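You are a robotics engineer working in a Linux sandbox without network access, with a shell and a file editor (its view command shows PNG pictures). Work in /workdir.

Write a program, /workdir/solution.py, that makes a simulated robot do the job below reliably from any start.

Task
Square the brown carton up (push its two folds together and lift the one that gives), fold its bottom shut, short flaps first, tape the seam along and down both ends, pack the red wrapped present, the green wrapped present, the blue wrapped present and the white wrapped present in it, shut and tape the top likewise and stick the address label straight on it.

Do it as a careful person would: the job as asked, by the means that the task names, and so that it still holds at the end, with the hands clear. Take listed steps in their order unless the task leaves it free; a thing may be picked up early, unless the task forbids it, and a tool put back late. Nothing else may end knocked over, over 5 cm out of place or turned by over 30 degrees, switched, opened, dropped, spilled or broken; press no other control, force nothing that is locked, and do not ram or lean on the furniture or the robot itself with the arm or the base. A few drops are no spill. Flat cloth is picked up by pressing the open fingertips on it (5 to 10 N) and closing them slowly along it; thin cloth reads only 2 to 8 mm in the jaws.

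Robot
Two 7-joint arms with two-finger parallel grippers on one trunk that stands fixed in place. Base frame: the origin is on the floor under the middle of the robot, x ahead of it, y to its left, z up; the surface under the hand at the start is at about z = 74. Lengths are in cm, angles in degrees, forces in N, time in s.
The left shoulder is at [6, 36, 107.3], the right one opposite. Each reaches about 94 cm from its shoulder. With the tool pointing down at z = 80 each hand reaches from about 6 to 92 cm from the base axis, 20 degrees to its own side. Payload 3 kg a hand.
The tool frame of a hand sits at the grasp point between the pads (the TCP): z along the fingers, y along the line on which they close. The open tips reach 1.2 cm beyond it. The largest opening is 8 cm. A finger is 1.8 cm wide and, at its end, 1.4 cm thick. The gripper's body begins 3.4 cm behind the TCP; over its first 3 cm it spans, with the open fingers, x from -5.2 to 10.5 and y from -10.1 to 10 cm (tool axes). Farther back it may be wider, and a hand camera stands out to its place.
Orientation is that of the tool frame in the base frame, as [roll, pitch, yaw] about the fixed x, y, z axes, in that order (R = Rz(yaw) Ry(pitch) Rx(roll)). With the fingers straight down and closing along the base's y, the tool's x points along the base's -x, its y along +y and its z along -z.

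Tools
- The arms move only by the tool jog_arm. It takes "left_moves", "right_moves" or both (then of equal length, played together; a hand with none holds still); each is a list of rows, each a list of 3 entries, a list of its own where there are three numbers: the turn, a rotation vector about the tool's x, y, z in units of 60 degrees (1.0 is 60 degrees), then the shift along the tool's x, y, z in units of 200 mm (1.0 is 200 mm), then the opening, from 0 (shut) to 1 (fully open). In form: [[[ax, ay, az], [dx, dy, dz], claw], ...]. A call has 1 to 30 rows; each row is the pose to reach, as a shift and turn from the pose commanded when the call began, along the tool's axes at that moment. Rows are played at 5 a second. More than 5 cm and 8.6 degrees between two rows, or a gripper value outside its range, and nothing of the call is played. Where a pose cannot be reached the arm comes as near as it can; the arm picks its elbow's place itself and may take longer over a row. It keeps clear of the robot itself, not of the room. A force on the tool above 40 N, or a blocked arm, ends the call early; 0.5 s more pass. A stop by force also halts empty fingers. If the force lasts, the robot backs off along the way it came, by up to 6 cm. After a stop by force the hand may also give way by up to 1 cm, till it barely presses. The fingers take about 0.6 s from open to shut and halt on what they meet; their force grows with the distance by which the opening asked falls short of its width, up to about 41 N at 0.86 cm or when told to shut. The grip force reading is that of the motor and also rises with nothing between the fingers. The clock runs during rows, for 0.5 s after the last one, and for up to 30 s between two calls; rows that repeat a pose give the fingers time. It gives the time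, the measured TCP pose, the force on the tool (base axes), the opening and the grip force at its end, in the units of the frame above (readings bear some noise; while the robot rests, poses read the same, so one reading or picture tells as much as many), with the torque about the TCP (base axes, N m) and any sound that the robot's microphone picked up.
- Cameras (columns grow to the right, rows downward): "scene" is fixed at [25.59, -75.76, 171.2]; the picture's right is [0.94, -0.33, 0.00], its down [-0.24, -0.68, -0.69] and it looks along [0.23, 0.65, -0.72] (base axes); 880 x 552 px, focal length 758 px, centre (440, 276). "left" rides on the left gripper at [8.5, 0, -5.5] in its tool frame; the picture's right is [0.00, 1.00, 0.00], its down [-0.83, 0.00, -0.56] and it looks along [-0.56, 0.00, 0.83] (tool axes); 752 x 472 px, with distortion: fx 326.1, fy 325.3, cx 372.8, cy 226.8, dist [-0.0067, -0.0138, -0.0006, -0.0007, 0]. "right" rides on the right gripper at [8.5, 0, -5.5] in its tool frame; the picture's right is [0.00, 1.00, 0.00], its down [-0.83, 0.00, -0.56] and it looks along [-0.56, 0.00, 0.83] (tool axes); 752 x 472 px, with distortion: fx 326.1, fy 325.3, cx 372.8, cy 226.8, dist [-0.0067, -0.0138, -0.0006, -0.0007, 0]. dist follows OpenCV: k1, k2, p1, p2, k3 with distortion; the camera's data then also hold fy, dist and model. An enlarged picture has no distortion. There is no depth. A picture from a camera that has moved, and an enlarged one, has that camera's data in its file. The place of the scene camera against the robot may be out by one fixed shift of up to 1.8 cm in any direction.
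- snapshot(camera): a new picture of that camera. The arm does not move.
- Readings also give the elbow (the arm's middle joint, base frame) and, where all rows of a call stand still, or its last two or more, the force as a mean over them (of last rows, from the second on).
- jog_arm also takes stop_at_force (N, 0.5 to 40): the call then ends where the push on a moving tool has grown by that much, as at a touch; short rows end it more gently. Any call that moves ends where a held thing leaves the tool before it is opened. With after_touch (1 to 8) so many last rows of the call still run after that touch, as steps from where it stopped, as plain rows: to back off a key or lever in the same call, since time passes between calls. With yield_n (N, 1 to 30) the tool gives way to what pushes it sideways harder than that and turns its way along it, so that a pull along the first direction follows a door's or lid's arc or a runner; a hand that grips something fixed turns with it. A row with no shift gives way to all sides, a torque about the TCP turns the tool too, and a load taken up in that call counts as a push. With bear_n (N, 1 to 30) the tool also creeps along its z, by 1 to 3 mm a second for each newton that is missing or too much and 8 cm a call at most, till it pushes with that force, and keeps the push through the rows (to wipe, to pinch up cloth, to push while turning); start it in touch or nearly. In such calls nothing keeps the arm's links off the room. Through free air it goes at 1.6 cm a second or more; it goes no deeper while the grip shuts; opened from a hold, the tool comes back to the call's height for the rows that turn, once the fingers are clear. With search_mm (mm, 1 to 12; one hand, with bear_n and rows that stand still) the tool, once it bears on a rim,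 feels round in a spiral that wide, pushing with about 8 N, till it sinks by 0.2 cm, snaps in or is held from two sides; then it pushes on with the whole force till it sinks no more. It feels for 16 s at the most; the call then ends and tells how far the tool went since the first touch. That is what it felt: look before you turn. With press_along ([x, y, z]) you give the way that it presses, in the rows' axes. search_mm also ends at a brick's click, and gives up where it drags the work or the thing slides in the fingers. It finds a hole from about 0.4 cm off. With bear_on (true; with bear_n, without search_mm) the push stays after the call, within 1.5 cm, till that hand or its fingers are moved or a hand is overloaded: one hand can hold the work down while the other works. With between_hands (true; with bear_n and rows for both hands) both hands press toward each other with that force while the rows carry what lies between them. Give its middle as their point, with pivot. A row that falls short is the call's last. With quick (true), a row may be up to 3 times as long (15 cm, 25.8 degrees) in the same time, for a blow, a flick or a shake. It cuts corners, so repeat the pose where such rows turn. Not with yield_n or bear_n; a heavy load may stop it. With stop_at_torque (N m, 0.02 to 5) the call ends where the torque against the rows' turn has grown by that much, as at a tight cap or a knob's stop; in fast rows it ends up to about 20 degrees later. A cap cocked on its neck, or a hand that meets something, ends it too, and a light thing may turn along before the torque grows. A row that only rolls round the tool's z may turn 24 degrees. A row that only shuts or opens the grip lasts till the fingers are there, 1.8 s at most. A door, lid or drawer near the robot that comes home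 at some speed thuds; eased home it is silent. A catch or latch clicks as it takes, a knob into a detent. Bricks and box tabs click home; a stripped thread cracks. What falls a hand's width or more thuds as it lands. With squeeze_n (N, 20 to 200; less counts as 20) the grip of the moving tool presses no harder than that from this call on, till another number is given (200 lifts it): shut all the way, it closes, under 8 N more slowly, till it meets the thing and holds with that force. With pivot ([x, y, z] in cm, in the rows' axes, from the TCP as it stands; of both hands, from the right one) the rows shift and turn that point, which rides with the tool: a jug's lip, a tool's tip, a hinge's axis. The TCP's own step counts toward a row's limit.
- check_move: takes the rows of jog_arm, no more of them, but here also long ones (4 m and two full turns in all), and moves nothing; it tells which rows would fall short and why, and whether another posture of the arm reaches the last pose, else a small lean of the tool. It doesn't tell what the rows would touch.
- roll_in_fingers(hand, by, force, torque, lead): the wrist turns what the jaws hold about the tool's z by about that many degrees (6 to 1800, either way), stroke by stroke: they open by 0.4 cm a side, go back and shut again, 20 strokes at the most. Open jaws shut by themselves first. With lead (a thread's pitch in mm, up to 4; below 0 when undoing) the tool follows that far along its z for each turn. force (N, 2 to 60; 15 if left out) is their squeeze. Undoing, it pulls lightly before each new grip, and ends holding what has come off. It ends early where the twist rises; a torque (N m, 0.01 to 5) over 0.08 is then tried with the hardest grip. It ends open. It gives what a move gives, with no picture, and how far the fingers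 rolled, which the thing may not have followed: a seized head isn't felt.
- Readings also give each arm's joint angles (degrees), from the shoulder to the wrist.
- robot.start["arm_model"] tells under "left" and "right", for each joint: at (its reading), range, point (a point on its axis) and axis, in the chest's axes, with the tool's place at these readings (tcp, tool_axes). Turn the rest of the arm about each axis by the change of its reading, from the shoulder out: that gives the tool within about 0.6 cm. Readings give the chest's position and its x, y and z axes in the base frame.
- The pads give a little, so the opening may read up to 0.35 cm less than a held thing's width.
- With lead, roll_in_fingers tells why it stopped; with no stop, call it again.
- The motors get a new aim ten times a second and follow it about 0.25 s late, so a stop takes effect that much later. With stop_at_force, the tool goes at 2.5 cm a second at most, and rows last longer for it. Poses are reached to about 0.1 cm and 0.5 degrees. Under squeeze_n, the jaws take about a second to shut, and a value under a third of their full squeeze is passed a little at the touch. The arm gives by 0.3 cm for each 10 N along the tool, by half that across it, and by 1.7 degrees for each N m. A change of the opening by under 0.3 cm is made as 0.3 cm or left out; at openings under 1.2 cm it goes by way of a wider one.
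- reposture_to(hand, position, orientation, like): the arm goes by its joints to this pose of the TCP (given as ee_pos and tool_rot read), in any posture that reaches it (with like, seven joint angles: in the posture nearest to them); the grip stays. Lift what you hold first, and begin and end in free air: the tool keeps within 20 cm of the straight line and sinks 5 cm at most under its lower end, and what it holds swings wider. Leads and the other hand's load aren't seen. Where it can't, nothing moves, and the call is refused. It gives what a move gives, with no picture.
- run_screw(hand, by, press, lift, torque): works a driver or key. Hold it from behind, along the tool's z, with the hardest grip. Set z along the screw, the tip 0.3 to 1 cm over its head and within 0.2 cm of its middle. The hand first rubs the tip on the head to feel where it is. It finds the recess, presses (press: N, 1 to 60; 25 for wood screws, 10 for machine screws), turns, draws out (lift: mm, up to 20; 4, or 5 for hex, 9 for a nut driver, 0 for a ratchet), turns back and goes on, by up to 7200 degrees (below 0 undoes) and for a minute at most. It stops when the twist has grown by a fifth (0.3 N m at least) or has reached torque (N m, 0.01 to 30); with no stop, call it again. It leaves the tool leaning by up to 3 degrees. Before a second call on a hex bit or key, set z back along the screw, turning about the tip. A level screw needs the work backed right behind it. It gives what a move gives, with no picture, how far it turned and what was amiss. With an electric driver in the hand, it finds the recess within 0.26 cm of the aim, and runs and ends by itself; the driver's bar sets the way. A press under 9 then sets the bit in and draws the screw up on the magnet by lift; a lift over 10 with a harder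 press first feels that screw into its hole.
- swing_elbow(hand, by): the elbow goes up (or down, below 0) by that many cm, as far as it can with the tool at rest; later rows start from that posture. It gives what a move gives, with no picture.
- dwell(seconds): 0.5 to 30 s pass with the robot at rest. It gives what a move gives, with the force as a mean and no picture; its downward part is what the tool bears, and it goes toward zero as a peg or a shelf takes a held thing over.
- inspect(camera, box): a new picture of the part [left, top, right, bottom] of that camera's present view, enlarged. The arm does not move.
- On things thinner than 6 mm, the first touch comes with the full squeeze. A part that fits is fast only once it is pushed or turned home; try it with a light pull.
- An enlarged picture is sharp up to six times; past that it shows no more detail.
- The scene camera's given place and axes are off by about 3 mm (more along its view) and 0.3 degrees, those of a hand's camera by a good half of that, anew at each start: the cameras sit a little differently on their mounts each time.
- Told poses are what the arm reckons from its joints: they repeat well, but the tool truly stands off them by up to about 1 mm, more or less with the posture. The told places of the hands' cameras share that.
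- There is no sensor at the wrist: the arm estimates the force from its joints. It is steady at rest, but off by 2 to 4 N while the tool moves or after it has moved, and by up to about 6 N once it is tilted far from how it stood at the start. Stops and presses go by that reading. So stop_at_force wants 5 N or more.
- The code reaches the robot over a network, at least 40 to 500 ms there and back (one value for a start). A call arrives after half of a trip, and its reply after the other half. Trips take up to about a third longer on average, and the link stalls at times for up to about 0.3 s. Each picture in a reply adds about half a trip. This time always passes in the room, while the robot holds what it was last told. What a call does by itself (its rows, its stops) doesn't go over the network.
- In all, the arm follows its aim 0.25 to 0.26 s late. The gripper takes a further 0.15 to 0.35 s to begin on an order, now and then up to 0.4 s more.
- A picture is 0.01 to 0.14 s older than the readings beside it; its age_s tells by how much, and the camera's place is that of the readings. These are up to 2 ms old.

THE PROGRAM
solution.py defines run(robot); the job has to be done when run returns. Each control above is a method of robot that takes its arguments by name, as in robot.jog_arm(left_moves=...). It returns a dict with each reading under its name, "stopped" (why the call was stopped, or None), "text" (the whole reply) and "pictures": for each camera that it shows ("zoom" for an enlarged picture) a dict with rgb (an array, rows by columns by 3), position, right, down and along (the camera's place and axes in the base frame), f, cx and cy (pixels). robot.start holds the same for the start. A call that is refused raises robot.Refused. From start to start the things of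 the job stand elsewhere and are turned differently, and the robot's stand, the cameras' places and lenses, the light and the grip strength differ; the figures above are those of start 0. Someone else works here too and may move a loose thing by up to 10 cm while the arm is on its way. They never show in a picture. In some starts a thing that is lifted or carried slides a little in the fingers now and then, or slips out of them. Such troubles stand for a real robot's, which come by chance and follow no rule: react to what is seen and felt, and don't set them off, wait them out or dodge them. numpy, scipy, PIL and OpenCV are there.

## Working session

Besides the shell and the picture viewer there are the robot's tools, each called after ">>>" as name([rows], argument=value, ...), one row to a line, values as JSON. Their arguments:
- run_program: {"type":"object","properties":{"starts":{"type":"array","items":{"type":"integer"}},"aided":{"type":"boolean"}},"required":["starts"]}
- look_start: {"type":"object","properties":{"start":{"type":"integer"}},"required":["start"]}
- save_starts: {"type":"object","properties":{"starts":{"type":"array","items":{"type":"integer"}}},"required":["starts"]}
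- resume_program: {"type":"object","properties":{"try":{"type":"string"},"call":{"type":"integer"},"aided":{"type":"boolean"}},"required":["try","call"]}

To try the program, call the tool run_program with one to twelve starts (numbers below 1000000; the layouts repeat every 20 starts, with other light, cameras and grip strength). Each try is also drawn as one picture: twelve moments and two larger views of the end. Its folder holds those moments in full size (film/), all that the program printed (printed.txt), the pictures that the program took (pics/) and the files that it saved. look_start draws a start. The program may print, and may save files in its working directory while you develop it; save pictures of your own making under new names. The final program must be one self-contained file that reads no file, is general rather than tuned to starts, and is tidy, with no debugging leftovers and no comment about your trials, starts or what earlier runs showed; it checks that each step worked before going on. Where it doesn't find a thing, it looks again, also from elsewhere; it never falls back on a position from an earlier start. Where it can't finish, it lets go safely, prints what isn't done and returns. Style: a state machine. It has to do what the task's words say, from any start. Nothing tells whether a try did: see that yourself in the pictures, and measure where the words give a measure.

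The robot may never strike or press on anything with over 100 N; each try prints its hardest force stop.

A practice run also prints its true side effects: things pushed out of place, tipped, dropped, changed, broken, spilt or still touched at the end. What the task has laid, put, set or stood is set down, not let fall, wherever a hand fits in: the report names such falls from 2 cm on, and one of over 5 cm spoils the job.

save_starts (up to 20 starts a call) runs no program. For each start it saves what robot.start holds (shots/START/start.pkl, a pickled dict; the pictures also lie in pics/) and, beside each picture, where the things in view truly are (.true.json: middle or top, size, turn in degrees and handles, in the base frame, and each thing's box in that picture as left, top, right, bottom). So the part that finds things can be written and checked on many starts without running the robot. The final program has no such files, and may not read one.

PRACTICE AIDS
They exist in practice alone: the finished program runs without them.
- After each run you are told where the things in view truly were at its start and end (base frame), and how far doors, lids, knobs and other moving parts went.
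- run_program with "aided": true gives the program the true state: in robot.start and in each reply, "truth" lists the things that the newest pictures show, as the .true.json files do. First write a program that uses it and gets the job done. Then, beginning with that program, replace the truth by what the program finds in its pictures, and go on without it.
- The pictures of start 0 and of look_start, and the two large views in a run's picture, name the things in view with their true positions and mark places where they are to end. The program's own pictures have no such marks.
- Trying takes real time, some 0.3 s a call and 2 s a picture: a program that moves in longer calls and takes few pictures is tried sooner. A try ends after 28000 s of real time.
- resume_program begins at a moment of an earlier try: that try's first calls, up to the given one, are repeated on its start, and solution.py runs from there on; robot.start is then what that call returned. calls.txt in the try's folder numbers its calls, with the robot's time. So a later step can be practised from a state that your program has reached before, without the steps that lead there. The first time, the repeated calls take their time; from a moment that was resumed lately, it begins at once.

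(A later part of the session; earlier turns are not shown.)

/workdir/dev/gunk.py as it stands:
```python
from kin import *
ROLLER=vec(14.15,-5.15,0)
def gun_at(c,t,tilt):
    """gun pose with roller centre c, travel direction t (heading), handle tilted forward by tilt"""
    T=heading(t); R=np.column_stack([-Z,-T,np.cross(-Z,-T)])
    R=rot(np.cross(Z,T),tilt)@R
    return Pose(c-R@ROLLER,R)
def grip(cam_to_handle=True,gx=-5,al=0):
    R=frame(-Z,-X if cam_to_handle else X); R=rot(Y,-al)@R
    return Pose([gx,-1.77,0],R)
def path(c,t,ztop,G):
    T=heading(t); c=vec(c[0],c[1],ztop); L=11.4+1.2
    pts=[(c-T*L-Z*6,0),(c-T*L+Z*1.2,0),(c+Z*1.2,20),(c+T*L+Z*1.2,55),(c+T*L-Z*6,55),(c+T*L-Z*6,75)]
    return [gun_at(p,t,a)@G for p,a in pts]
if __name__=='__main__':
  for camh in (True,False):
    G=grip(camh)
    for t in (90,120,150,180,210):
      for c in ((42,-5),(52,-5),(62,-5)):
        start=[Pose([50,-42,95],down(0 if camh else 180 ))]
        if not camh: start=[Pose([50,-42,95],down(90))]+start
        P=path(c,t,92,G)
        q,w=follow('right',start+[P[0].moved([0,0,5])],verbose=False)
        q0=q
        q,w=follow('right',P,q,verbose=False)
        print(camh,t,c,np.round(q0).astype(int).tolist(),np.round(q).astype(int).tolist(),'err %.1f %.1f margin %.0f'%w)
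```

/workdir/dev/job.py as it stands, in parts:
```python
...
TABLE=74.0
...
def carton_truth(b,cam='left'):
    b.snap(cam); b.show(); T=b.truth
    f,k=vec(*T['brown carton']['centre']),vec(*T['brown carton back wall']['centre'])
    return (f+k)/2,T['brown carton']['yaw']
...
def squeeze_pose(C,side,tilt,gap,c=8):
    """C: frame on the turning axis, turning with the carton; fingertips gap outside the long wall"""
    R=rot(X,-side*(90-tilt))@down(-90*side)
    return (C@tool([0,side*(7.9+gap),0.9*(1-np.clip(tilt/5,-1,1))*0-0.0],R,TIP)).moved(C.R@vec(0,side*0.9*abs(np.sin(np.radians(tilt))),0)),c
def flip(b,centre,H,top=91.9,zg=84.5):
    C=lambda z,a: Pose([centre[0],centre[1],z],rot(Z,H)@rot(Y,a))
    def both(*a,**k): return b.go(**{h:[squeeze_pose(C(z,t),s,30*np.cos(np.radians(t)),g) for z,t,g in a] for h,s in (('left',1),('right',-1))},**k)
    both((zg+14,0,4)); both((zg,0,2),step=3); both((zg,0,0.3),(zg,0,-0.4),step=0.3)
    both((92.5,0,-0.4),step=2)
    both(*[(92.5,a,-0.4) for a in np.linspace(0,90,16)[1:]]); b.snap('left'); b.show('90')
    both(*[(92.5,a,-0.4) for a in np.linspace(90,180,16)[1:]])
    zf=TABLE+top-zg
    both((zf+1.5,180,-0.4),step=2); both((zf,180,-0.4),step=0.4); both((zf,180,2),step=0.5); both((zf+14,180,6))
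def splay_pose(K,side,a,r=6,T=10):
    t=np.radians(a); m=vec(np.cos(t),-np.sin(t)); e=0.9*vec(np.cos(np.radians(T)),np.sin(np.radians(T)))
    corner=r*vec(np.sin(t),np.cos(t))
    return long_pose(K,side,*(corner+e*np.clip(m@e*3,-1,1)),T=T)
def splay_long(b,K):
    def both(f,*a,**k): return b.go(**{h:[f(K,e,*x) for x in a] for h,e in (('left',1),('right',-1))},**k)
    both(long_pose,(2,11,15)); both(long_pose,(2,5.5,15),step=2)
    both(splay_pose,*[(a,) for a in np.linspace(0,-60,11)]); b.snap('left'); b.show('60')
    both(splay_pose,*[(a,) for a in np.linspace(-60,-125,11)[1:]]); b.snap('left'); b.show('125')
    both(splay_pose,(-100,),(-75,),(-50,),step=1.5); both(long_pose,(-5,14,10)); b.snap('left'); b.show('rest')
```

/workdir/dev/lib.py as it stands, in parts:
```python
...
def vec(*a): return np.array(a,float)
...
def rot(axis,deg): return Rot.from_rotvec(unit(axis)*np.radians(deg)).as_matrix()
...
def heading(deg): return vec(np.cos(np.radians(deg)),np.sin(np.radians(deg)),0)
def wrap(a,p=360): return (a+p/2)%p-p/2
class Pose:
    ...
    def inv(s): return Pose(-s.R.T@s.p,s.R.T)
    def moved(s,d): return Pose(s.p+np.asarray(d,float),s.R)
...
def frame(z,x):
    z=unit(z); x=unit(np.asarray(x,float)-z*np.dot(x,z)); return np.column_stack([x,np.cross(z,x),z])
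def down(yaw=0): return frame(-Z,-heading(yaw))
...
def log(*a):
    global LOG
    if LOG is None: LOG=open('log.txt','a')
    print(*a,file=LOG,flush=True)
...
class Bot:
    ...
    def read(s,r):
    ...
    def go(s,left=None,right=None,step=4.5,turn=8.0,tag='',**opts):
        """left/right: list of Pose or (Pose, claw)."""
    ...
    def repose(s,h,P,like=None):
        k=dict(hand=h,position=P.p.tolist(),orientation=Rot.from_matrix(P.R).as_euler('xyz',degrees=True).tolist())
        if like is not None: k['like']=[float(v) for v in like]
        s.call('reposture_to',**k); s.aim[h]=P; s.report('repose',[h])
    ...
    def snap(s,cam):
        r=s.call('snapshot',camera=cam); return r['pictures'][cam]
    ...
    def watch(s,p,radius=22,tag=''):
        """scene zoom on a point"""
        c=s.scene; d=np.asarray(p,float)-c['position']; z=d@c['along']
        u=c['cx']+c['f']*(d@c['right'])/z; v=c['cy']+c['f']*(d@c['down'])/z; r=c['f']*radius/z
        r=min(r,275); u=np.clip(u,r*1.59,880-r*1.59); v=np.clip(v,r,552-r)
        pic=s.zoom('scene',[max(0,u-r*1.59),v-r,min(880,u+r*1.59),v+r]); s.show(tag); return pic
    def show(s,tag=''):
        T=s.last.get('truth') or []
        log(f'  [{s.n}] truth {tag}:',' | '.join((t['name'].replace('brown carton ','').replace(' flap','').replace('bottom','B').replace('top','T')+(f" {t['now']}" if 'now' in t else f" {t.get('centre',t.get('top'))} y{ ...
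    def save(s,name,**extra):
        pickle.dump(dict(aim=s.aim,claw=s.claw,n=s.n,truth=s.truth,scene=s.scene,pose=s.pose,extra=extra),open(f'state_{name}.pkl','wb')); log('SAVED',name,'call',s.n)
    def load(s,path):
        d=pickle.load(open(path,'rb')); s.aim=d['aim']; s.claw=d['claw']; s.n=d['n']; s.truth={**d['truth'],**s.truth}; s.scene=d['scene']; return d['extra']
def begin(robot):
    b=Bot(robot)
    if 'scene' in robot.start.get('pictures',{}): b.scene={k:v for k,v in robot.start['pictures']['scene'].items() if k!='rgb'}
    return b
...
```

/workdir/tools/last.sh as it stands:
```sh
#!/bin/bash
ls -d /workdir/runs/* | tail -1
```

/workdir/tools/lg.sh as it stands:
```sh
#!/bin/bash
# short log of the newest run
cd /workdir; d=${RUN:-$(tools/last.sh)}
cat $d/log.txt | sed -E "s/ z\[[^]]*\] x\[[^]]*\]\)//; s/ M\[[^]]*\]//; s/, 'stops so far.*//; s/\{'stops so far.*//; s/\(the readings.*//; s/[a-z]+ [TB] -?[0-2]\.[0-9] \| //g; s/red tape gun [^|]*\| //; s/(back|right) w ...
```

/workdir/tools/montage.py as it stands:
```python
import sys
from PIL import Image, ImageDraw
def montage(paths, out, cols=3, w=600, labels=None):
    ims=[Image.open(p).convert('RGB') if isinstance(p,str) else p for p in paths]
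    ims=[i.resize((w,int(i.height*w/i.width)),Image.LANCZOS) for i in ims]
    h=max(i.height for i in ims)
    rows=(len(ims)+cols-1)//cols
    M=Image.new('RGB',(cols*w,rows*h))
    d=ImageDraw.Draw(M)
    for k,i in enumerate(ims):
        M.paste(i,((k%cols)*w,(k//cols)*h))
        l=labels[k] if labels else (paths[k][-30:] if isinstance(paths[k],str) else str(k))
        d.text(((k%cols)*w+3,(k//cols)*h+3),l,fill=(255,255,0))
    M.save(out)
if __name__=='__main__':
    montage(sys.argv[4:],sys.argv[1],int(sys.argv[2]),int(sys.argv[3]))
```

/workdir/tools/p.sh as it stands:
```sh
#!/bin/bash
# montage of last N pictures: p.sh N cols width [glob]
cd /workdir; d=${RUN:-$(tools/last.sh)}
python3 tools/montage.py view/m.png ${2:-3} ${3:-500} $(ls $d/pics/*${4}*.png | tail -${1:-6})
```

>>> resume_program(try="028_start10", call=149, aided=true)

```text
start 10: the program ran to its end; ended at 275 s after 23 calls; force stops 0; side effects: none; picture: runs/031_start10/film.png
truly, at the start (base frame, cm): brown carton middle [61.5, -6.0, 74.2], turned -90.0 degrees; wrapped present middle [60.8, 24.4, 76.5], turned -83.0 degrees; brown carton inside top [57.0, -6.0, 81.8], turned -90.0 degrees; wrapped present middle [61.4, 14.4, 76.7], turned -90.0 degrees; wrapped present middle [52.4, 23.8, 76.2], turned -88.0 degrees; wrapped present middle [53.0, 13.8, 76.4], turned -81.0 degrees; address label middle [75.4, 19.5, 81.5], turned -90.0 degrees; brown carton back bottom flap middle [52.6, -21.0, 75.1], turned to 0.0 degrees (shut 90.0, open 0.0); brown carton front bottom flap middle [52.6, -6.0, 74.2], turned to 0.0 degrees (shut 90.0, open 0.0); brown carton right bottom flap middle [53.0, -24.5, 74.4], turned to -0.0 degrees (shut 90.0, open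 0.0); brown carton left bottom flap middle [53.0, -2.5, 74.8], turned to 0.0 degrees (shut 90.0, open 0.0); brown carton back wall middle [61.5, -21.0, 75.1], turned to 178.0 degrees (shut 90.0, open 0.0); present board middle [56.9, 19.1, 74.4], turned -86.0 degrees; brown carton right wall middle [61.5, -24.5, 74.4], turned to 2.0 degrees (shut 90.0, open 0.0); brown carton left wall middle [61.5, -2.5, 74.8], turned to 2.0 degrees (shut 90.0, open 0.0); brown carton back top flap middle [70.4, -21.0, 75.1], turned to 0.0 degrees (shut 90.0, open 0.0)
truly, at the end (base frame, cm): brown carton middle [55.0, -1.6, 86.6], turned -165.0 degrees; wrapped present middle [60.8, 24.4, 76.5], turned -83.0 degrees; brown carton inside top [57.0, -9.1, 91.1], turned -165.0 degrees; wrapped present middle [61.4, 14.4, 76.7], turned -90.0 degrees; wrapped present middle [52.4, 23.8, 76.2], turned -88.0 degrees; wrapped present middle [53.0, 13.8, 76.4], turned -81.0 degrees; address label middle [75.4, 19.5, 81.5], turned -90.0 degrees; brown carton back wall middle [58.4, -16.6, 86.6], turned to 92.3 degrees (shut 90.0, open 0.0); brown carton front bottom flap middle [56.0, -5.3, 91.7], turned to 89.9 degrees (shut 90.0, open 0.0); brown carton back bottom flap middle [57.4, -13.0, 91.7], turned to 89.9 degrees (shut 90.0, open 0.0); brown carton front top flap middle [55.1, -1.7, 77.8], turned to 0.7 degrees (shut 90.0, open 0.0); brown carton back top flap middle [58.4, -16.6, 77.8], turned to 1.0 degrees (shut 90.0, open 0.0); brown carton left bottom flap middle [63.8, -7.1, 91.3], turned to 89.7 degrees (shut 90.0, open 0.0); brown carton right bottom flap middle [49.6, -11.2, 91.3], turned to 89.7 degrees (shut 90.0, open 0.0); brown carton right wall middle [45.9,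 -12.0, 86.6], turned to 87.7 degrees (shut 90.0, open 0.0); brown carton left wall middle [67.5, -6.3, 86.6], turned to 87.7 degrees (shut 90.0, open 0.0)
truly, parts that move: brown carton back bottom flap turns from 90 (shut) to 0 (open) degrees: 0 at the start, 0 to 90 on the way, 89.9 at the end; brown carton front bottom flap turns from 90 (shut) to 0 (open) degrees: 0 at the start, 0 to 90 on the way, 89.9 at the end; brown carton right bottom flap turns from 90 (shut) to 0 (open) degrees: -0 at the start, -0 to 89.7 on the way, 89.7 at the end; brown carton left bottom flap turns from 90 (shut) to 0 (open) degrees: 0 at the start, 0 to 89.7 on the way, 89.7 at the end; brown carton back wall turns from 90 (shut) to 0 (open) degrees: 178 at the start, 92.2 to 178 on the way, 92.3 at the end; brown carton right wall turns from 90 (shut) to 0 (open) degrees: 2 at the start, 2 to 87.8 on the way, 87.7 at the end; brown carton left wall turns from 90 (shut) to 0 (open) degrees: 2 at the start, 2 to 87.8 on the way, 87.7 at the end; brown carton back top flap turns from 90 (shut) to 0 (open) degrees: 0 at the start, 0 to 1.4 on the way, 1 at the end
```

```bash
cd /workdir; tools/lg.sh; tools/p.sh 4 2 800 zoom
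```

```text
#150 t=234.5 repose 
    r P([55.03,-35.03,108.0] err [0.03,-0.03,0.0] 0.2 F[1.3,1.6,-1.6] o6.01 g0.0 q[-1,-10,2,128,0,62,-104]
#151 t=237.0 repose 
    l P([52.02,14.98,108.02] err [0.02,-0.02,0.02] 0.3 F[-2.7,-0.9,2.7] o4.95 g0.0 q[7,-8,16,126,2,62,-53]
    l P([53.31,3.81,102.1] err [0.08,0.03,0.0] 0.2 F[-2.9,-0.9,1.7] o8.0 g0.1 q[18,1,10,135,97,40,-127]
    r P([60.21,-22.07,102.19] err [0.04,0.01,0.09] 0.2 F[1.3,-1.7,-1.7] o8.0 g0.1 q[-3,16,1,113,56,83,-132]
    l P([53.79,1.75,87.83] err [0.01,-0.01,0.02] 0.2 F[-4.3,-2.1,1.2] o8.0 g0.1 q[15,24,9,131,120,58,-160]
    r P([59.68,-20.07,87.75] err [0.06,-0.01,-0.06] 0.2 F[0.6,-0.9,-1.2] o8.0 g0.1 q[-5,37,2,109,66,86,-147]
    l P([54.45,-0.26,87.8] err [-0.05,0.69,-0.01] 0.3 F[-10.7,14.9,0.7] o8.0 g0.1 q[17,26,10,128,121,56,-160]
    r P([59.18,-18.2,87.77] err [0.28,-0.85,-0.04] 0.2 F[5.0,-15.1,-2.9] o8.0 g0.1 q[-4,36,3,110,67,84,-147]
    l P([54.43,-0.25,89.14] err [-0.07,0.7,-0.17] 0.4 F[-7.1,11.2,0.2] o8.0 g0.0 q[17,24,10,129,120,55,-158]
    r P([59.19,-18.19,89.29] err [0.29,-0.84,-0.02] 0.2 F[4.7,-14.5,-4.8] o8.0 g0.0 q[-4,34,4,111,67,85,-146]
  [156] truth lift 15 8: left wall 87.8 | back B 90.0 | front B 90.0 | left B 89.7 | right B 89.7 | C [55.0,-1.8,88.0] y-165.0 t89
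    l P([53.9,1.31,87.85] err [-0.01,0.04,0.04] 0.2 F[-4.5,-3.2,0.6] o8.0 g0.1 q[16,25,9,131,120,58,-160]
    r P([59.53,-19.53,87.83] err [0.04,0.04,0.02] 0.2 F[0.4,0.1,-3.3] o8.0 g0.0 q[-5,37,3,109,66,86,-147]
    l P([53.87,1.54,87.49] err [0.04,-0.03,-0.01] 0.1 F[-5.4,-2.9,1.4] o8.0 g0.0 q[11,32,9,130,122,76,-168]
    r P([59.6,-19.93,87.51] err [0.03,-0.06,0.01] 0.1 F[2.5,-0.7,-3.4] o8.0 g0.0 q[-9,45,4,104,70,98,-150]
    l P([54.52,-0.45,87.49] err [-0.03,0.68,-0.01] 0.3 F[-9.3,11.9,4.2] o8.0 g0.2 q[12,33,10,128,123,74,-167]
    r P([59.16,-18.02,87.55] err [0.31,-0.85,0.05] 0.1 F[6.4,-16.7,-3.0] o8.0 g0.0 q[-8,44,6,106,72,96,-150]
    l P([54.54,-0.44,88.75] err [-0.01,0.69,-0.25] 0.1 F[-9.2,10.6,-0.9] o8.0 g0.0 q[12,31,10,129,123,74,-166]
    r P([59.16,-18.03,88.94] err [0.31,-0.86,-0.06] 0.4 F[7.8,-14.9,-4.9] o8.0 g0.0 q[-8,42,6,107,72,96,-149]
  [161] truth lift 0 8: left wall 87.7 | back B 89.9 | front B 90.0 | left B 89.7 | right B 89.7 | C [55.1,-1.8,87.9] y-165.0 t90
    l P([53.95,1.13,87.46] err [-0.01,0.04,-0.04] 0.0 F[-4.1,-3.4,0.2] o8.0 g0.0 q[11,32,10,130,122,76,-168]
    r P([59.47,-19.4,87.49] err [0.03,-0.01,-0.01] 0.1 F[2.0,2.6,-3.7] o8.0 g0.1 q[-10,45,5,105,70,97,-150]
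    l P([53.85,1.54,87.47] err [0.02,-0.03,-0.03] 0.1 F[-3.8,-2.1,0.6] o0.0 g23.5 q[11,32,10,130,122,76,-168]
    r P([59.56,-19.87,87.51] err [-0.01,0.0,0.01] 0.1 F[1.4,0.4,-3.6] o0.0 g25.8 q[-10,45,5,104,70,98,-150]
    l P([54.53,-0.44,87.49] err [-0.02,0.69,-0.01] 0.3 F[-10.0,13.0,4.7] o0.0 g23.2 q[12,33,10,128,124,74,-167]
    r P([59.16,-18.0,87.51] err [0.31,-0.83,0.01] 0.4 F[4.3,-17.4,-2.3] o0.0 g25.8 q[-9,44,6,106,71,96,-150]
    l P([54.57,-0.45,88.78] err [0.02,0.68,-0.22] 0.4 F[-7.5,13.1,2.1] o0.0 g23.8 q[12,31,11,129,124,74,-166]
    r P([59.12,-18.01,88.88] err [0.27,-0.84,-0.12] 0.5 F[5.8,-14.3,-5.0] o0.0 g27.3 q[-9,42,6,107,72,96,-149]
  [166] truth lift 0 0: left wall 87.7 | back B 89.9 | front B 90.0 | left B 89.7 | right B 89.7 | C [55.2,-1.7,87.9] y-165.0 t90
    l P([53.97,1.12,87.54] err [0.01,0.03,0.04] 0.1 F[-3.4,-3.2,0.0] o0.0 g23.4 q[11,32,10,130,122,76,-167]
    r P([59.41,-19.41,87.51] err [-0.03,-0.02,0.01] 0.0 F[2.0,0.9,-3.2] o0.0 g27.0 q[-10,45,6,105,70,97,-150]
    l P([53.76,1.82,90.0] err [-0.01,0.03,0.02] 0.4 F[-1.7,0.2,0.5] o8.0 g0.1 q[28,17,8,128,72,21,-106]
    r P([59.64,-20.17,89.99] err [0.01,-0.08,0.01] 0.4 F[0.7,-1.2,-1.9] o8.0 g0.0 q[12,20,-4,120,46,55,-129]
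    l P([54.56,-0.19,89.91] err [0.07,0.72,-0.07] 0.2 F[-6.9,12.6,-0.5] o8.0 g0.2 q[30,19,8,125,69,20,-102]
    r P([59.2,-18.15,90.05] err [0.29,-0.76,0.07] 0.5 F[4.8,-17.2,-3.3] o8.0 g0.1 q[13,19,-2,121,46,53,-127]
    l P([54.53,-0.21,91.39] err [0.04,0.7,-0.09] 0.3 F[-5.9,15.5,-1.2] o8.0 g0.0 q[30,17,7,126,67,20,-99]
    r P([59.24,-18.18,91.61] err [0.33,-0.79,0.13] 0.5 F[4.5,-17.1,-2.5] o8.0 g0.0 q[13,18,-3,121,45,54,-126]
  [171] truth lift 55 8: left wall 87.7 | back B 89.9 | front B 89.9 | left B 89.7 | right B 89.7 | C [55.1,-1.7,86.6] y-165.0 t90
    l P([53.96,1.3,89.98] err [0.06,-0.01,-0.0] 0.3 F[-2.1,-2.2,1.7] o8.0 g0.0 q[28,18,8,128,72,20,-105]
    r P([59.5,-19.63,90.0] err [-0.0,-0.02,0.02] 0.3 F[1.3,1.5,-0.7] o8.0 g0.0 q[11,20,-3,120,46,54,-128]
```

View /workdir/view/m.png

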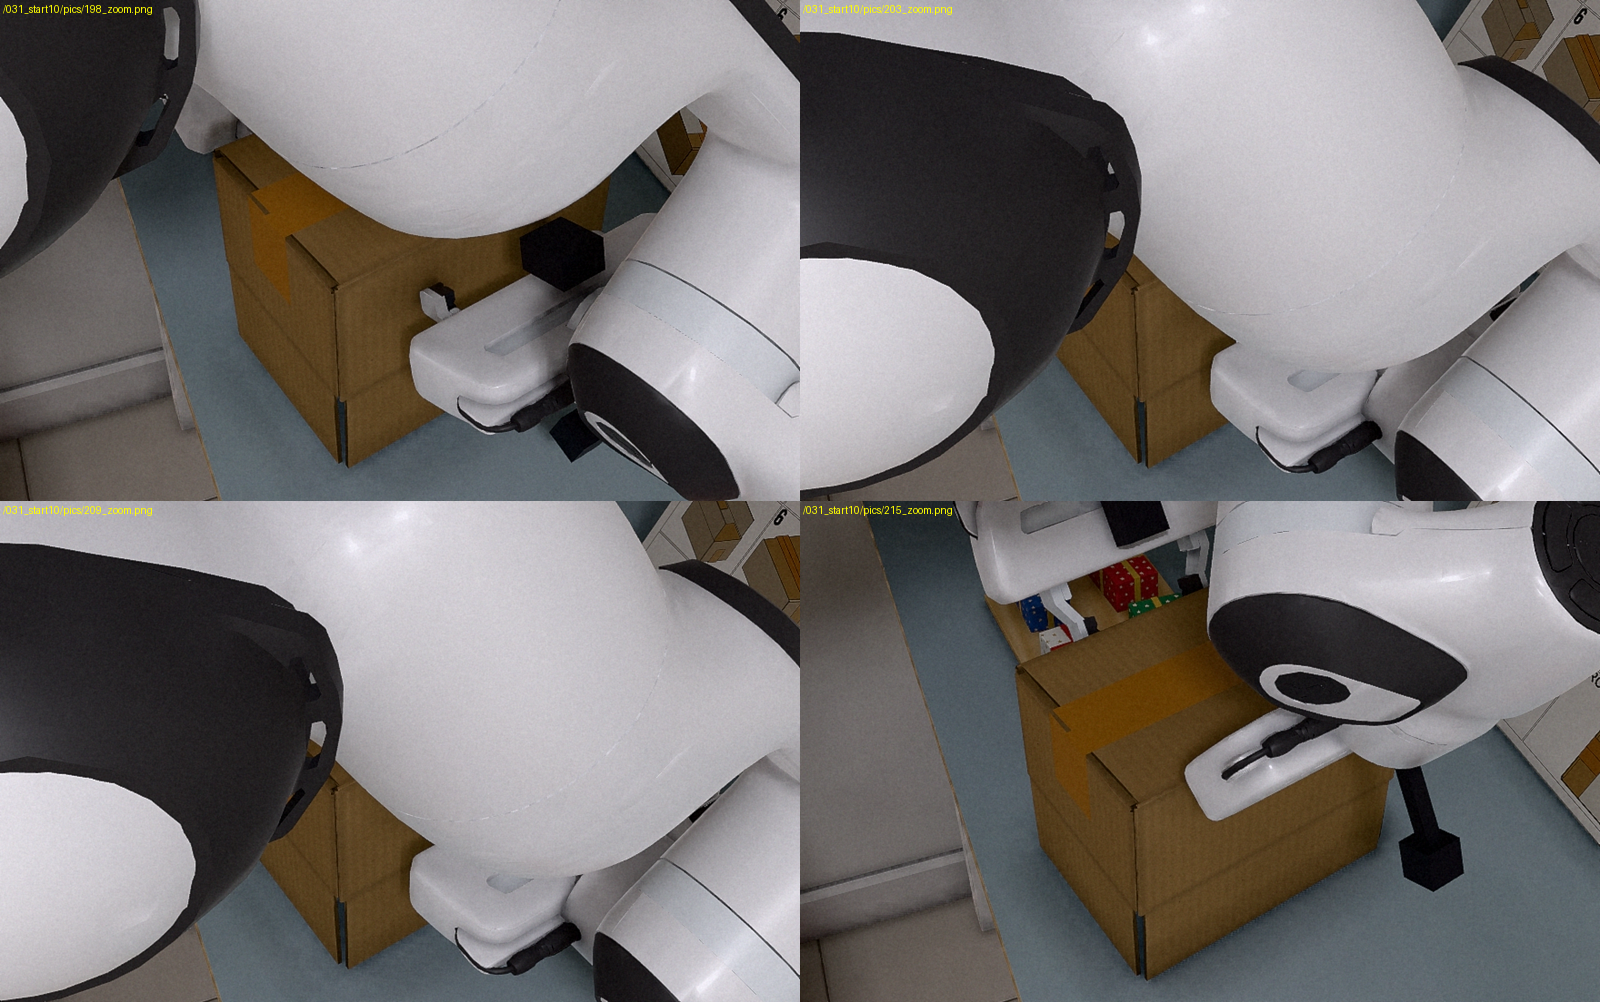

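```bash
cd /workdir
python3 - <<'EOF'
import re
s=open('dev/job.py').read()
i=s.index('def flip('); j=s.index('def splay_pose')
s=s[:i]+'''def flip(b,centre,H,top=91.9,zg=85.2,T=15,g0=-0.8):
    C=lambda z,a: Pose([centre[0],centre[1],z],rot(Z,H)@rot(Y,a))
    def both(*a,**k): return b.go(**{h:[squeeze_pose(C(z,t),s,T*np.cos(np.radians(t)),g) for z,t,g in a] for h,s in (('left',1),('right',-1))},**k)
    both((zg+14,0,4)); both((zg,0,2),step=3); both((zg,0,0.3),(zg,0,g0),step=0.4)
    both((92.5,0,g0),step=1.5)
    both(*[(92.5,a,g0) for a in np.linspace(0,90,16)[1:]]); b.snap('left'); b.show('90')
    both(*[(92.5,a,g0) for a in np.linspace(90,180,16)[1:]]); b.snap('left'); b.show('180')
    zf=TABLE+top-zg
    both((zf+1.5,180,g0),step=1.2); both((zf-0.1,180,g0),step=0.3); both((zf,180,2),step=0.5); both((zf+4,180,4),(zf+22,180,8))
    both(*[(zf+22,a,8) for a in (150,120,90)])
'''+s[j:]
open('dev/job.py','w').write(s)
EOF
cat > solution.py <<'EOF'
import sys; sys.path.insert(0,'/workdir/dev')
from job import *
def run(robot):
    b=begin(robot); e=b.load('/workdir/runs/028_start10/state_j.pkl')
    b.repose('right',Pose([55,-35,108],down(105)),[0,10,0,115,0,55,-100])
    b.repose('left',Pose([52,15,108],down(-75)),[0,10,20,115,0,55,-70])
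    flip(b,(56.7,-9.15),15); b.save('k')
    b.go(left=[Pose([55,10,106],down(15)),Pose([55,5,106],down(-75))],right=[Pose([58,-30,106],down(15)),Pose([58,-28,106],down(105))])
    c,yaw=carton_truth(b); log(c,yaw); K=Pose([c[0],c[1],c[2]+4.7],rot(Z,wrap(yaw-15,180)+15)); b.save('l',K=K)
    splay_long(b,K); b.save('m',K=K)
EOF
```

```text
(no output)
```

>>> resume_program(try="028_start10", call=149, aided=true)

```text
start 10: the program ran to its end; ended at 283 s after 26 calls; force stops 1, the hardest at 60 N; side effects: none; picture: runs/032_start10/film.png
truly, at the start (base frame, cm): brown carton middle [61.5, -6.0, 74.2], turned -90.0 degrees; wrapped present middle [60.8, 24.4, 76.5], turned -83.0 degrees; brown carton inside top [57.0, -6.0, 81.8], turned -90.0 degrees; wrapped present middle [61.4, 14.4, 76.7], turned -90.0 degrees; wrapped present middle [52.4, 23.8, 76.2], turned -88.0 degrees; wrapped present middle [53.0, 13.8, 76.4], turned -81.0 degrees; address label middle [75.4, 19.5, 81.5], turned -90.0 degrees; brown carton back bottom flap middle [52.6, -21.0, 75.1], turned to 0.0 degrees (shut 90.0, open 0.0); brown carton front bottom flap middle [52.6, -6.0, 74.2], turned to 0.0 degrees (shut 90.0, open 0.0); brown carton right bottom flap middle [53.0, -24.5, 74.4], turned to -0.0 degrees (shut 90.0, open 0.0); brown carton left bottom flap middle [53.0, -2.5, 74.8], turned to 0.0 degrees (shut 90.0, open 0.0); brown carton back wall middle [61.5, -21.0, 75.1], turned to 178.0 degrees (shut 90.0, open 0.0); present board middle [56.9, 19.1, 74.4], turned -86.0 degrees; brown carton right wall middle [61.5, -24.5, 74.4], turned to 2.0 degrees (shut 90.0, open 0.0); brown carton left wall middle [61.5, -2.5, 74.8], turned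 to 2.0 degrees (shut 90.0, open 0.0); brown carton back top flap middle [70.4, -21.0, 75.1], turned to 0.0 degrees (shut 90.0, open 0.0)
truly, at the end (base frame, cm): brown carton middle [54.4, -1.8, 79.2], turned 15.0 degrees; wrapped present middle [60.8, 24.4, 76.5], turned -83.0 degrees; brown carton inside top [56.4, -9.3, 74.8], turned 15.0 degrees; wrapped present middle [61.4, 14.4, 76.7], turned -90.0 degrees; wrapped present middle [52.4, 23.8, 76.2], turned -88.0 degrees; wrapped present middle [53.2, 15.3, 76.4], turned -83.0 degrees; address label middle [75.4, 19.5, 81.5], turned -90.0 degrees; brown carton back top flap middle [59.8, -19.9, 86.0], turned to -63.6 degrees (shut 90.0, open 0.0); brown carton front top flap middle [53.6, 1.5, 85.9], turned to -65.3 degrees (shut 90.0, open 0.0); brown carton right top flap middle [67.4, -6.4, 87.7], turned to 1.1 degrees (shut 90.0, open 0.0); brown carton left top flap middle [45.8, -12.1, 87.7], turned to -0.7 degrees (shut 90.0, open 0.0); brown carton back wall middle [58.9, -16.6, 79.2], turned to 92.3 degrees (shut 90.0, open 0.0); brown carton left wall middle [45.8, -12.1, 79.2], turned to 87.7 degrees (shut 90.0, open 0.0); brown carton right wall middle [67.5, -6.4, 79.2], turned to 87.7 degrees (shut 90.0, open 0.0); brown carton front bottom flap middle [55.4, -5.5, 74.2], turned to 89.9 degrees (shut 90.0, open 0.0); brown carton back bottom flap middle [57.9, -12.9, 74.2], turned to 89.9 degrees (shut 90.0, open 0.0)
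truly, parts that move: brown carton back bottom flap turns from 90 (shut) to 0 (open) degrees: 0 at the start, 0 to 90 on the way, 89.9 at the end; brown carton front bottom flap turns from 90 (shut) to 0 (open) degrees: 0 at the start, 0 to 90 on the way, 89.9 at the end; brown carton right bottom flap turns from 90 (shut) to 0 (open) degrees: -0 at the start, -0 to 89.7 on the way, 89.7 at the end; brown carton left bottom flap turns from 90 (shut) to 0 (open) degrees: 0 at the start, 0 to 89.7 on the way, 89.7 at the end; brown carton back wall turns from 90 (shut) to 0 (open) degrees: 178 at the start, 92.2 to 178 on the way, 92.3 at the end; brown carton right wall turns from 90 (shut) to 0 (open) degrees: 2 at the start, 2 to 87.8 on the way, 87.7 at the end; brown carton left wall turns from 90 (shut) to 0 (open) degrees: 2 at the start, 2 to 87.8 on the way, 87.7 at the end; brown carton back top flap turns from 90 (shut) to 0 (open) degrees: 0 at the start, -123.6 to 1.4 on the way, -63.6 at the end
```

```bash
cd /workdir; W=230 tools/lg.sh
```

```text
#150 t=234.5 repose 
    r P([55.05,-34.98,108.01] err [0.05,0.02,0.01] 0.3 F[2.5,1.8,-1.0] o6.01 g0.0 q[-2,-10,3,129,1,61,-104]
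#151 t=237.0 repose 
    l P([52.0,14.99,108.03] err [0.0,-0.01,0.03] 0.1 F[-2.0,-1.6,1.6] o4.95 g0.0 q[6,-8,17,126,3,62,-52]
    l P([53.28,3.71,99.58] err [0.02,0.02,0.07] 0.3 F[-4.0,-3.7,1.5] o8.0 g0.1 q[15,6,8,137,113,55,-146]
    r P([60.19,-21.92,99.65] err [0.05,0.07,0.14] 0.0 F[1.0,-1.0,-1.8] o7.8 g0.0 q[-5,24,0,111,65,93,-138]
#153 t=241.5  {'stopped': 'stopped in row 5 (left hand): the force on the tool passed its limit at 60 N 
    l P([53.74,1.8,86.61] err [-0.04,0.04,1.1] 0.6 F[-4.2,-3.0,0.6] o8.0 g0.0 q[16,26,8,131,120,58,-161]
    r P([59.71,-20.17,86.54] err [0.09,-0.11,1.03] 0.1 F[2.9,0.3,-3.3] o7.8 g0.0 q[-5,39,2,108,66,86,-148]
    l P([54.49,-0.25,85.49] err [-0.01,0.7,-0.02] 0.6 F[-8.7,11.2,1.3] o8.0 g0.0 q[17,30,8,127,121,58,-162]
    r P([59.17,-18.16,85.58] err [0.27,-0.81,0.07] 0.4 F[5.3,-15.3,-3.0] o7.8 g0.4 q[-4,39,3,110,68,84,-149]
    l P([54.48,-0.21,92.65] err [-0.02,0.74,-0.16] 0.5 F[-9.7,7.6,0.1] o8.0 g0.0 q[17,19,9,130,119,55,-154]
    r P([59.17,-18.13,92.89] err [0.27,-0.78,0.08] 0.3 F[4.8,-13.2,-4.3] o7.8 g0.1 q[-4,30,4,113,67,86,-144]
    l P([54.48,-0.4,92.34] err [-0.07,0.73,-0.16] 0.4 F[-7.2,9.7,-0.3] o8.0 g0.1 q[7,26,16,131,122,71,-74]
    r P([59.12,-17.97,92.49] err [0.27,-0.8,-0.01] 0.6 F[5.3,-13.6,-3.8] o7.8 g0.8 q[-4,37,1,109,74,99,-58]
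  [157] truth 90: left wall 87.7 | back B 89.9 | front B 90.0 | right B 89.7 | C [56.3,-1.4,92.1] y110.0 t90
    l P([54.42,-0.18,92.74] err [-0.08,0.77,-0.07] 0.5 F[-9.2,10.4,-0.7] o8.0 g0.1 q[1,21,26,130,117,50,23]
    r P([59.16,-18.1,92.87] err [0.26,-0.75,0.06] 0.4 F[4.6,-13.3,-2.9] o7.8 g0.1 q[4,30,-6,112,70,89,35]
  [159] truth 180: left wall 87.7 | back B 89.9 | front B 90.0 | right B 89.7 | C [54.6,-1.8,91.0] y15.0 t90
    l P([54.46,-0.28,82.44] err [-0.04,0.67,-0.07] 0.6 F[-10.0,12.0,0.1] o8.0 g0.0 q[3,37,23,124,118,53,12]
    r P([59.19,-18.17,82.54] err [0.29,-0.82,0.03] 0.4 F[6.0,-15.1,-3.2] o7.8 g0.1 q[3,43,-4,107,71,86,28]
    l P([54.47,-0.34,80.98] err [-0.03,0.61,0.07] 0.9 F[-11.6,10.5,7.5] o8.0 g0.0 q[3,40,22,123,118,54,10]
    r P([59.21,-18.24,81.06] err [0.31,-0.89,0.15] 0.4 F[5.6,-15.3,0.6] o7.8 g0.8 q[3,45,-4,106,71,86,27]
    l P([53.76,1.8,81.01] err [-0.02,0.04,-0.0] 0.7 F[-4.1,-3.2,1.4] o8.0 g0.0 q[1,38,22,126,117,55,10]
    r P([59.6,-20.12,81.02] err [-0.02,-0.06,0.01] 0.4 F[1.5,2.1,-2.6] o7.8 g0.1 q[3,46,-6,104,70,88,27]
    l P([52.11,7.74,102.93] err [-0.11,0.19,-0.08] 0.6 F[-3.7,-1.4,0.4] o8.0 g0.1 q[-6,-2,24,142,107,59,39]
    r P([61.16,-25.89,103.11] err [-0.02,-0.04,0.1] 0.3 F[0.5,-0.6,-3.3] o7.8 g0.1 q[-2,24,-9,107,64,100,43]
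    l P([52.22,7.51,102.64] err [-0.05,0.14,-0.06] 0.9 F[-4.1,-5.3,1.1] o8.0 g0.1 q[-6,5,21,143,115,74,-62]
    r P([61.13,-25.69,102.75] err [0.0,-0.02,0.05] 0.3 F[0.6,-1.3,-3.6] o7.8 g0.0 q[-8,30,-4,105,72,110,-49]
SAVED k call 164
    l P([54.96,5.2,105.96] err [-0.04,0.2,-0.04] 0.9 F[-0.8,1.5,0.9] o8.0 g0.0 q[-4,7,37,113,-4,61,-40]
    r P([57.98,-28.01,106.04] err [-0.02,-0.01,0.04] 0.2 F[0.6,-0.3,-1.0] o7.8 g0.0 q[13,-3,-4,124,0,59,-96]
  [166] truth : left wall 87.7 | back B 89.9 | front B 89.9 | right B 89.7 | C [54.5,-1.9,79.2] y15.0 t90
[56.75 -9.25 79.25] 15.0
SAVED l call 166
    l P([55.14,-3.56,96.59] err [-0.11,0.08,0.13] 0.6 F[-1.9,1.1,-0.3] o0.0 g24.5 q[-2,21,41,118,-7,35,-35]
    r P([58.25,-14.82,96.48] err [-0.0,0.04,0.02] 0.2 F[1.4,-0.3,0.0] o0.0 g24.7 q[17,10,2,123,20,48,-100]
    l P([55.15,-3.6,91.06] err [-0.1,0.04,0.1] 0.6 F[-2.3,0.5,1.1] o0.0 g24.7 q[2,27,37,118,-11,28,-32]
    r P([58.27,-14.87,91.04] err [0.02,-0.01,0.08] 0.2 F[1.1,-0.9,0.2] o0.0 g24.5 q[16,16,3,124,22,41,-103]
    l P([53.61,2.28,88.9] err [-0.03,-0.08,0.26] 0.8 F[-2.9,-3.6,6.0] o0.0 g24.5 q[-2,23,35,126,-12,28,-35]
    r P([59.89,-20.8,88.99] err [0.03,0.06,0.35] 0.2 F[-0.7,3.9,5.5] o0.0 g24.2 q[17,18,-3,124,17,40,-105]
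  [170] truth 60: back T -59.0 | front T -57.1 | left wall 87.7 | back B 89.9 | front B 89.9 | right B 89.7 | C [54.5,-1.8,79.2] y15.0 t90
    l P([53.31,3.78,82.14] err [0.06,-0.02,0.26] 0.8 F[0.6,1.4,6.8] o0.0 g24.0 q[2,30,28,127,-18,20,-32]
    r P([60.34,-22.39,82.23] err [0.09,-0.09,0.35] 0.2 F[1.5,0.6,6.2] o0.0 g24.3 q[14,26,-1,124,20,32,-109]
  [172] truth 125: back T -123.6 | front T -126.7 | left wall 87.7 | back B 89.9 | front B 89.9 | right B 89.7 | C [54.5,-1.8,79.3] y15.0 t90
    l P([53.74,1.8,89.46] err [-0.05,0.02,-0.03] 0.6 F[-0.4,0.7,0.1] o0.0 g24.6 q[-1,22,35,125,-11,29,-34]
    r P([59.71,-20.35,89.54] err [0.0,-0.07,0.05] 0.2 F[0.1,1.3,-1.2] o0.0 g23.8 q[16,17,-2,125,16,40,-103]
    l P([53.39,3.18,99.45] err [-0.07,0.15,-0.03] 0.6 F[-2.3,-0.1,-0.4] o0.0 g24.5 q[-8,9,42,125,2,41,-43]
    r P([60.04,-21.58,99.54] err [0.0,-0.05,0.06] 0.1 F[1.3,0.0,-0.2] o0.0 g24.2 q[15,7,-2,121,13,53,-101]
  [175] truth rest: back T -63.6 | front T -65.3 | left wall 87.7 | back B 89.9 | front B 89.9 | left B 89.7 | right B 89.7 | C [54.4,-1.8,79.2] y15.0 t90
SAVED m call 175
```

View /workdir/runs/032_start10/film.png

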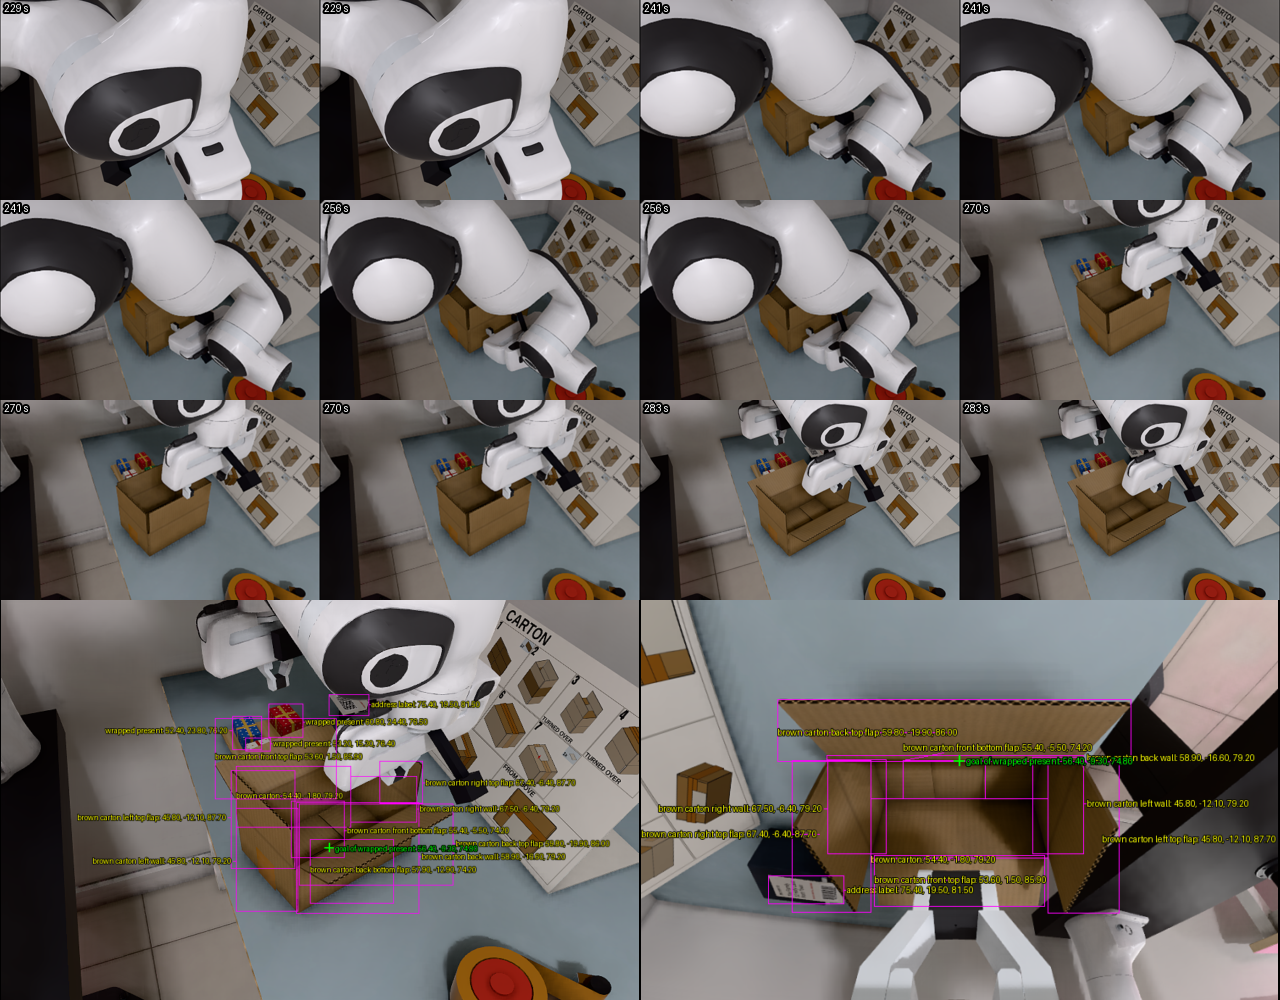

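```bash
cd /workdir
ls shots/10 shots/10/pics; python3 - <<'EOF'
import json,glob,numpy as np
for s in range(20):
    T={}
    for f in glob.glob(f'shots/{s}/pics/*.true.json'):
        d=json.load(open(f))
        for t in (d if isinstance(d,list) else d.get('things',d)):
            k=t['name']+(str(t['size'][0]) if t['name']=='wrapped present' else '')
            T[k]=t
    def f(k):
        t=T.get(k)
        if not t: return '-'
        c=t.get('centre') or t.get('top')
        return f"({c[0]:.0f},{c[1]:.0f},{t['yaw']:.0f})"
    print(s,'C',f('brown carton'),'board',f('present board'),'P',*[f('wrapped present'+k) for k in ('7.0','5.0','6.6','5.6')],'lab',f('address label'),'feed',f('label feeder'),'gun',f('red tape gun'),'leaf',f('carton leaflet'))
print(T.keys())
for k in ('address label','label feeder','carton leaflet','red tape gun','present board'): print(T.get(k))
EOF
```

```text
shots/10:
pics
start.pkl

shots/10/pics:
000_left.json
000_left.png
000_left.true.json
000_right.json
000_right.png
000_right.true.json
000_scene.json
000_scene.png
000_scene.true.json
0 C - board (50,32,-132) P (56,33,-129) (50,26,-136) (50,39,-134) (43,31,-127) lab (70,24,-90) feed (73,24,-90) gun - leaf -
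1 C (53,-2,-99) board (44,24,140) P (45,18,143) (38,24,136) (51,24,138) (43,30,145) lab (64,26,-106) feed - gun - leaf -
2 C (53,-2,-85) board - P (42,19,93) (42,29,86) (51,19,88) (51,29,95) lab (73,29,-113) feed (76,28,-113) gun - leaf -
3 C (69,6,-87) board (59,32,90) P (55,28,93) (55,38,86) (63,27,88) (64,37,95) lab (84,26,-79) feed - gun - leaf -
4 C (57,-11,-75) board (49,20,-12) P (45,25,-9) (55,23,-16) (43,16,-14) (53,14,-7) lab (74,22,-91) feed - gun - leaf -
5 C (53,-7,-71) board (52,23,-66) P (54,29,-63) (58,20,-70) (46,26,-68) (50,17,-61) lab (71,26,-76) feed - gun - leaf (88,-8,-98)
6 C (48,-9,-63) board - P (38,16,97) (37,26,90) (46,17,92) (45,27,99) lab (65,25,-78) feed (68,26,-78) gun - leaf -
7 C (65,-3,-116) board (55,27,-104) P (61,31,-101) (58,21,-108) (53,33,-106) (50,23,-99) lab (75,20,-90) feed - gun - leaf (94,-8,-90)
8 C (52,-9,-114) board (43,18,3) P (37,22,6) (47,22,-1) (38,14,1) (48,14,8) lab (66,24,-72) feed (68,25,-72) gun - leaf (82,-15,-77)
9 C (63,-9,-108) board (53,19,-9) P (49,24,-6) (58,23,-13) (47,16,-11) (57,14,-4) lab (78,20,-79) feed - gun - leaf -
10 C (62,-6,-90) board (57,19,-86) P (61,24,-83) (61,14,-90) (52,24,-88) (53,14,-81) lab (75,20,-90) feed - gun - leaf -
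11 C (57,-8,-91) board (51,25,90) P (46,20,93) (47,30,86) (55,20,88) (55,30,95) lab (67,20,-93) feed (69,20,-93) gun - leaf -
12 C (60,-1,-111) board - P (58,29,-162) (49,26,-169) (56,37,-167) (47,34,-160) lab (70,20,-90) feed - gun - leaf -
13 C (48,5,-63) board - P (46,41,-40) (53,35,-47) (40,35,-45) (47,28,-38) lab (67,27,-106) feed - gun - leaf -
14 C (54,-6,-65) board (49,34,34) P (43,35,37) (51,40,30) (48,28,32) (56,34,39) lab (72,30,-88) feed (75,30,-88) gun - leaf -
15 C (51,-1,-86) board (44,24,-39) P (43,30,-36) (51,24,-43) (38,24,-41) (46,18,-34) lab (67,28,-85) feed (69,28,-85) gun - leaf -
16 C (55,-0,-108) board (46,27,-135) P (52,27,-132) (45,20,-139) (46,33,-137) (39,26,-130) lab (66,26,-95) feed - gun - leaf (87,-1,-88)
17 C (45,-5,-79) board (37,28,60) P (31,26,63) (36,35,56) (38,22,58) (43,31,65) lab (60,29,-80) feed (62,29,-80) gun - leaf -
18 C (52,-1,-90) board (46,29,88) P (42,24,91) (42,34,84) (50,24,86) (50,34,93) lab (65,24,-90) feed (68,24,-90) gun - leaf (84,-4,-90)
19 C (55,-1,-91) board (42,30,128) P (42,24,131) (36,32,124) (49,29,126) (43,37,133) lab (67,21,-101) feed (70,21,-101) gun - leaf (84,-10,-99)
dict_keys(['brown carton', 'wrapped present7.0', 'brown carton inside', 'wrapped present5.0', 'wrapped present6.6', 'wrapped present5.6', 'address label', 'carton leaflet', 'present board', 'brown carton front top flap', 'brown carton left top flap', 'brown carton back top flap', 'brown carton left wall', 'brown carton back wall', 'brown carton right wall', 'label feeder'])
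{'name': 'address label', 'centre': [67.4, 21.2, 81.5], 'size': [7.6, 11.4, 0.0], 'yaw': -101.0, 'tilt': 0, 'foot_top_z': [81.4, 81.6], 'box': [232, 330, 270, 392]}
{'name': 'label feeder', 'centre': [69.9, 20.7, 77.7], 'size': [12.0, 11.8, 7.5], 'yaw': -101.0, 'tilt': 0, 'foot_top_z': [74.0, 81.5], 'box': [188, 293, 301, 403]}
{'name': 'carton leaflet', 'centre': [83.6, -9.9, 87.3], 'size': [42.0, 19.3, 26.5], 'yaw': -99.0, 'tilt': 0, 'foot_top_z': [74.0, 100.5], 'box': [-41, 325, 224, 498]}
None
{'name': 'present board', 'centre': [42.4, 30.5, 74.4], 'size': [19.0, 17.0, 0.8], 'yaw': 128.0, 'tilt': 0, 'foot_top_z': [74.0, 74.8], 'box': [152, -46, 448, 238]}
```

```bash
cd /workdir; cat >> dev/job.py <<'EOF'
def lean(yaw,phi):
    d=-heading(yaw); t=np.radians(phi)
    return frame(-Z*np.cos(t)+d*np.sin(t),d)
PLAN=[('7.0',-0.0,15,1.6,-1.3,74.4,1.0),('5.0',0,20,-1.0,3.6,74.4,0.7),('6.6',0,0,1.4,-3.6,77.8,0.5),('5.6',0,10,-1.0,3.6,78.2,0.5)]
def pack(b,K):
    K=Pose([K.p[0],K.p[1],0],K.R)
    for key,_,phi,off,y,floor,drop in PLAN:
        t=[v for k,v in b.truth.items() if k.startswith('wrapped present['+key)][0]
        L,W,Hh=t['size']; c=vec(*t['centre']); yaw=wrap(t['yaw']+90,180)-90
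        G=Pose(c-heading(yaw)*off+Z*(Hh/2-0.6),lean(yaw,phi))
        b.go(left=[(G.moved([0,0,22]),W+1.8)]); b.go(left=[G.moved([0,0,3])]); b.go(left=G,step=0.7)
        b.grip('left',0,squeeze_n=20); b.go(left=[G.moved([0,0,3]),G.moved([0,0,22])])
        P=K@Pose([0,y+off,floor+Hh-0.6+drop],lean(-90,phi))
        b.go(left=[Pose([P.p[0],P.p[1],99],P.R)]); b.go(left=Pose([P.p[0],P.p[1],90],P.R),step=2.5); b.go(left=P,step=1.0)
        b.watch(K.p+Z*85,16,'in')
        b.grip('left',W+1.2)
        if key=='7.0':
            at=lambda y,z,f,c: (K@Pose([0,y,z],lean(-90,f)),c)
            b.go(left=[at(0.3,80,15,W+1.2),at(3.8,80,24,2),at(3.8,78.2,24,2),at(0.8,78.2,16,2),at(1.5,79,17,2)],step=0.7)
        b.go(left=Pose([b.aim['left'].p[0],b.aim['left'].p[1],99],b.aim['left'].R),step=2.5)
        b.snap('left'); log([(v['size'][0],np.round(K.inv()@vec(*v['centre']),1).tolist(),v['yaw'],v['tilt']) for k,v in b.truth.items() if 'wrapped' in k]); b.show()
def unsplay(b,K,to=30):
    def both(f,*a,**k): return b.go(**{h:[f(K,e,*x) for x in a] for h,e in (('left',1),('right',-1))},**k)
    both(long_pose,(-10,14,15)); both(long_pose,(-9,1.5,30),step=2.5)
    both(long_arc,*[(a,7.0,35) for a in np.linspace(-75,0,10)]); b.snap('left'); b.show('0')
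    for top in (10,30,50):
        both(long_arc,*[(a,6.5,35) for a in np.linspace(0,top,6)]); b.snap('left'); b.show(f'{top}')
        both(long_pose,(-7,7,35),step=1.5); b.snap('left'); b.show('rest')
EOF
cat > solution.py <<'EOF'
import sys; sys.path.insert(0,'/workdir/dev')
from job import *
def run(robot):
    b=begin(robot); e=b.load('/workdir/runs/032_start10/state_m.pkl'); K=e['K']
    b.go(left=Pose([55,15,105],down(-90)),right=Pose([45,-45,110],down(60)))
    b.snap('left')
    pack(b,K); b.save('n',K=K)
    b.go(left=Pose([55,10,105],down(-75)),right=Pose([58,-30,105],down(105)))
    c,yaw=carton_truth(b); log(c,yaw); K=Pose([c[0],c[1],c[2]+4.7],rot(Z,wrap(yaw-15,180)+15)); b.save('o',K=K)
    unsplay(b,K); b.save('p',K=K)
EOF
```

```text
(no output)
```

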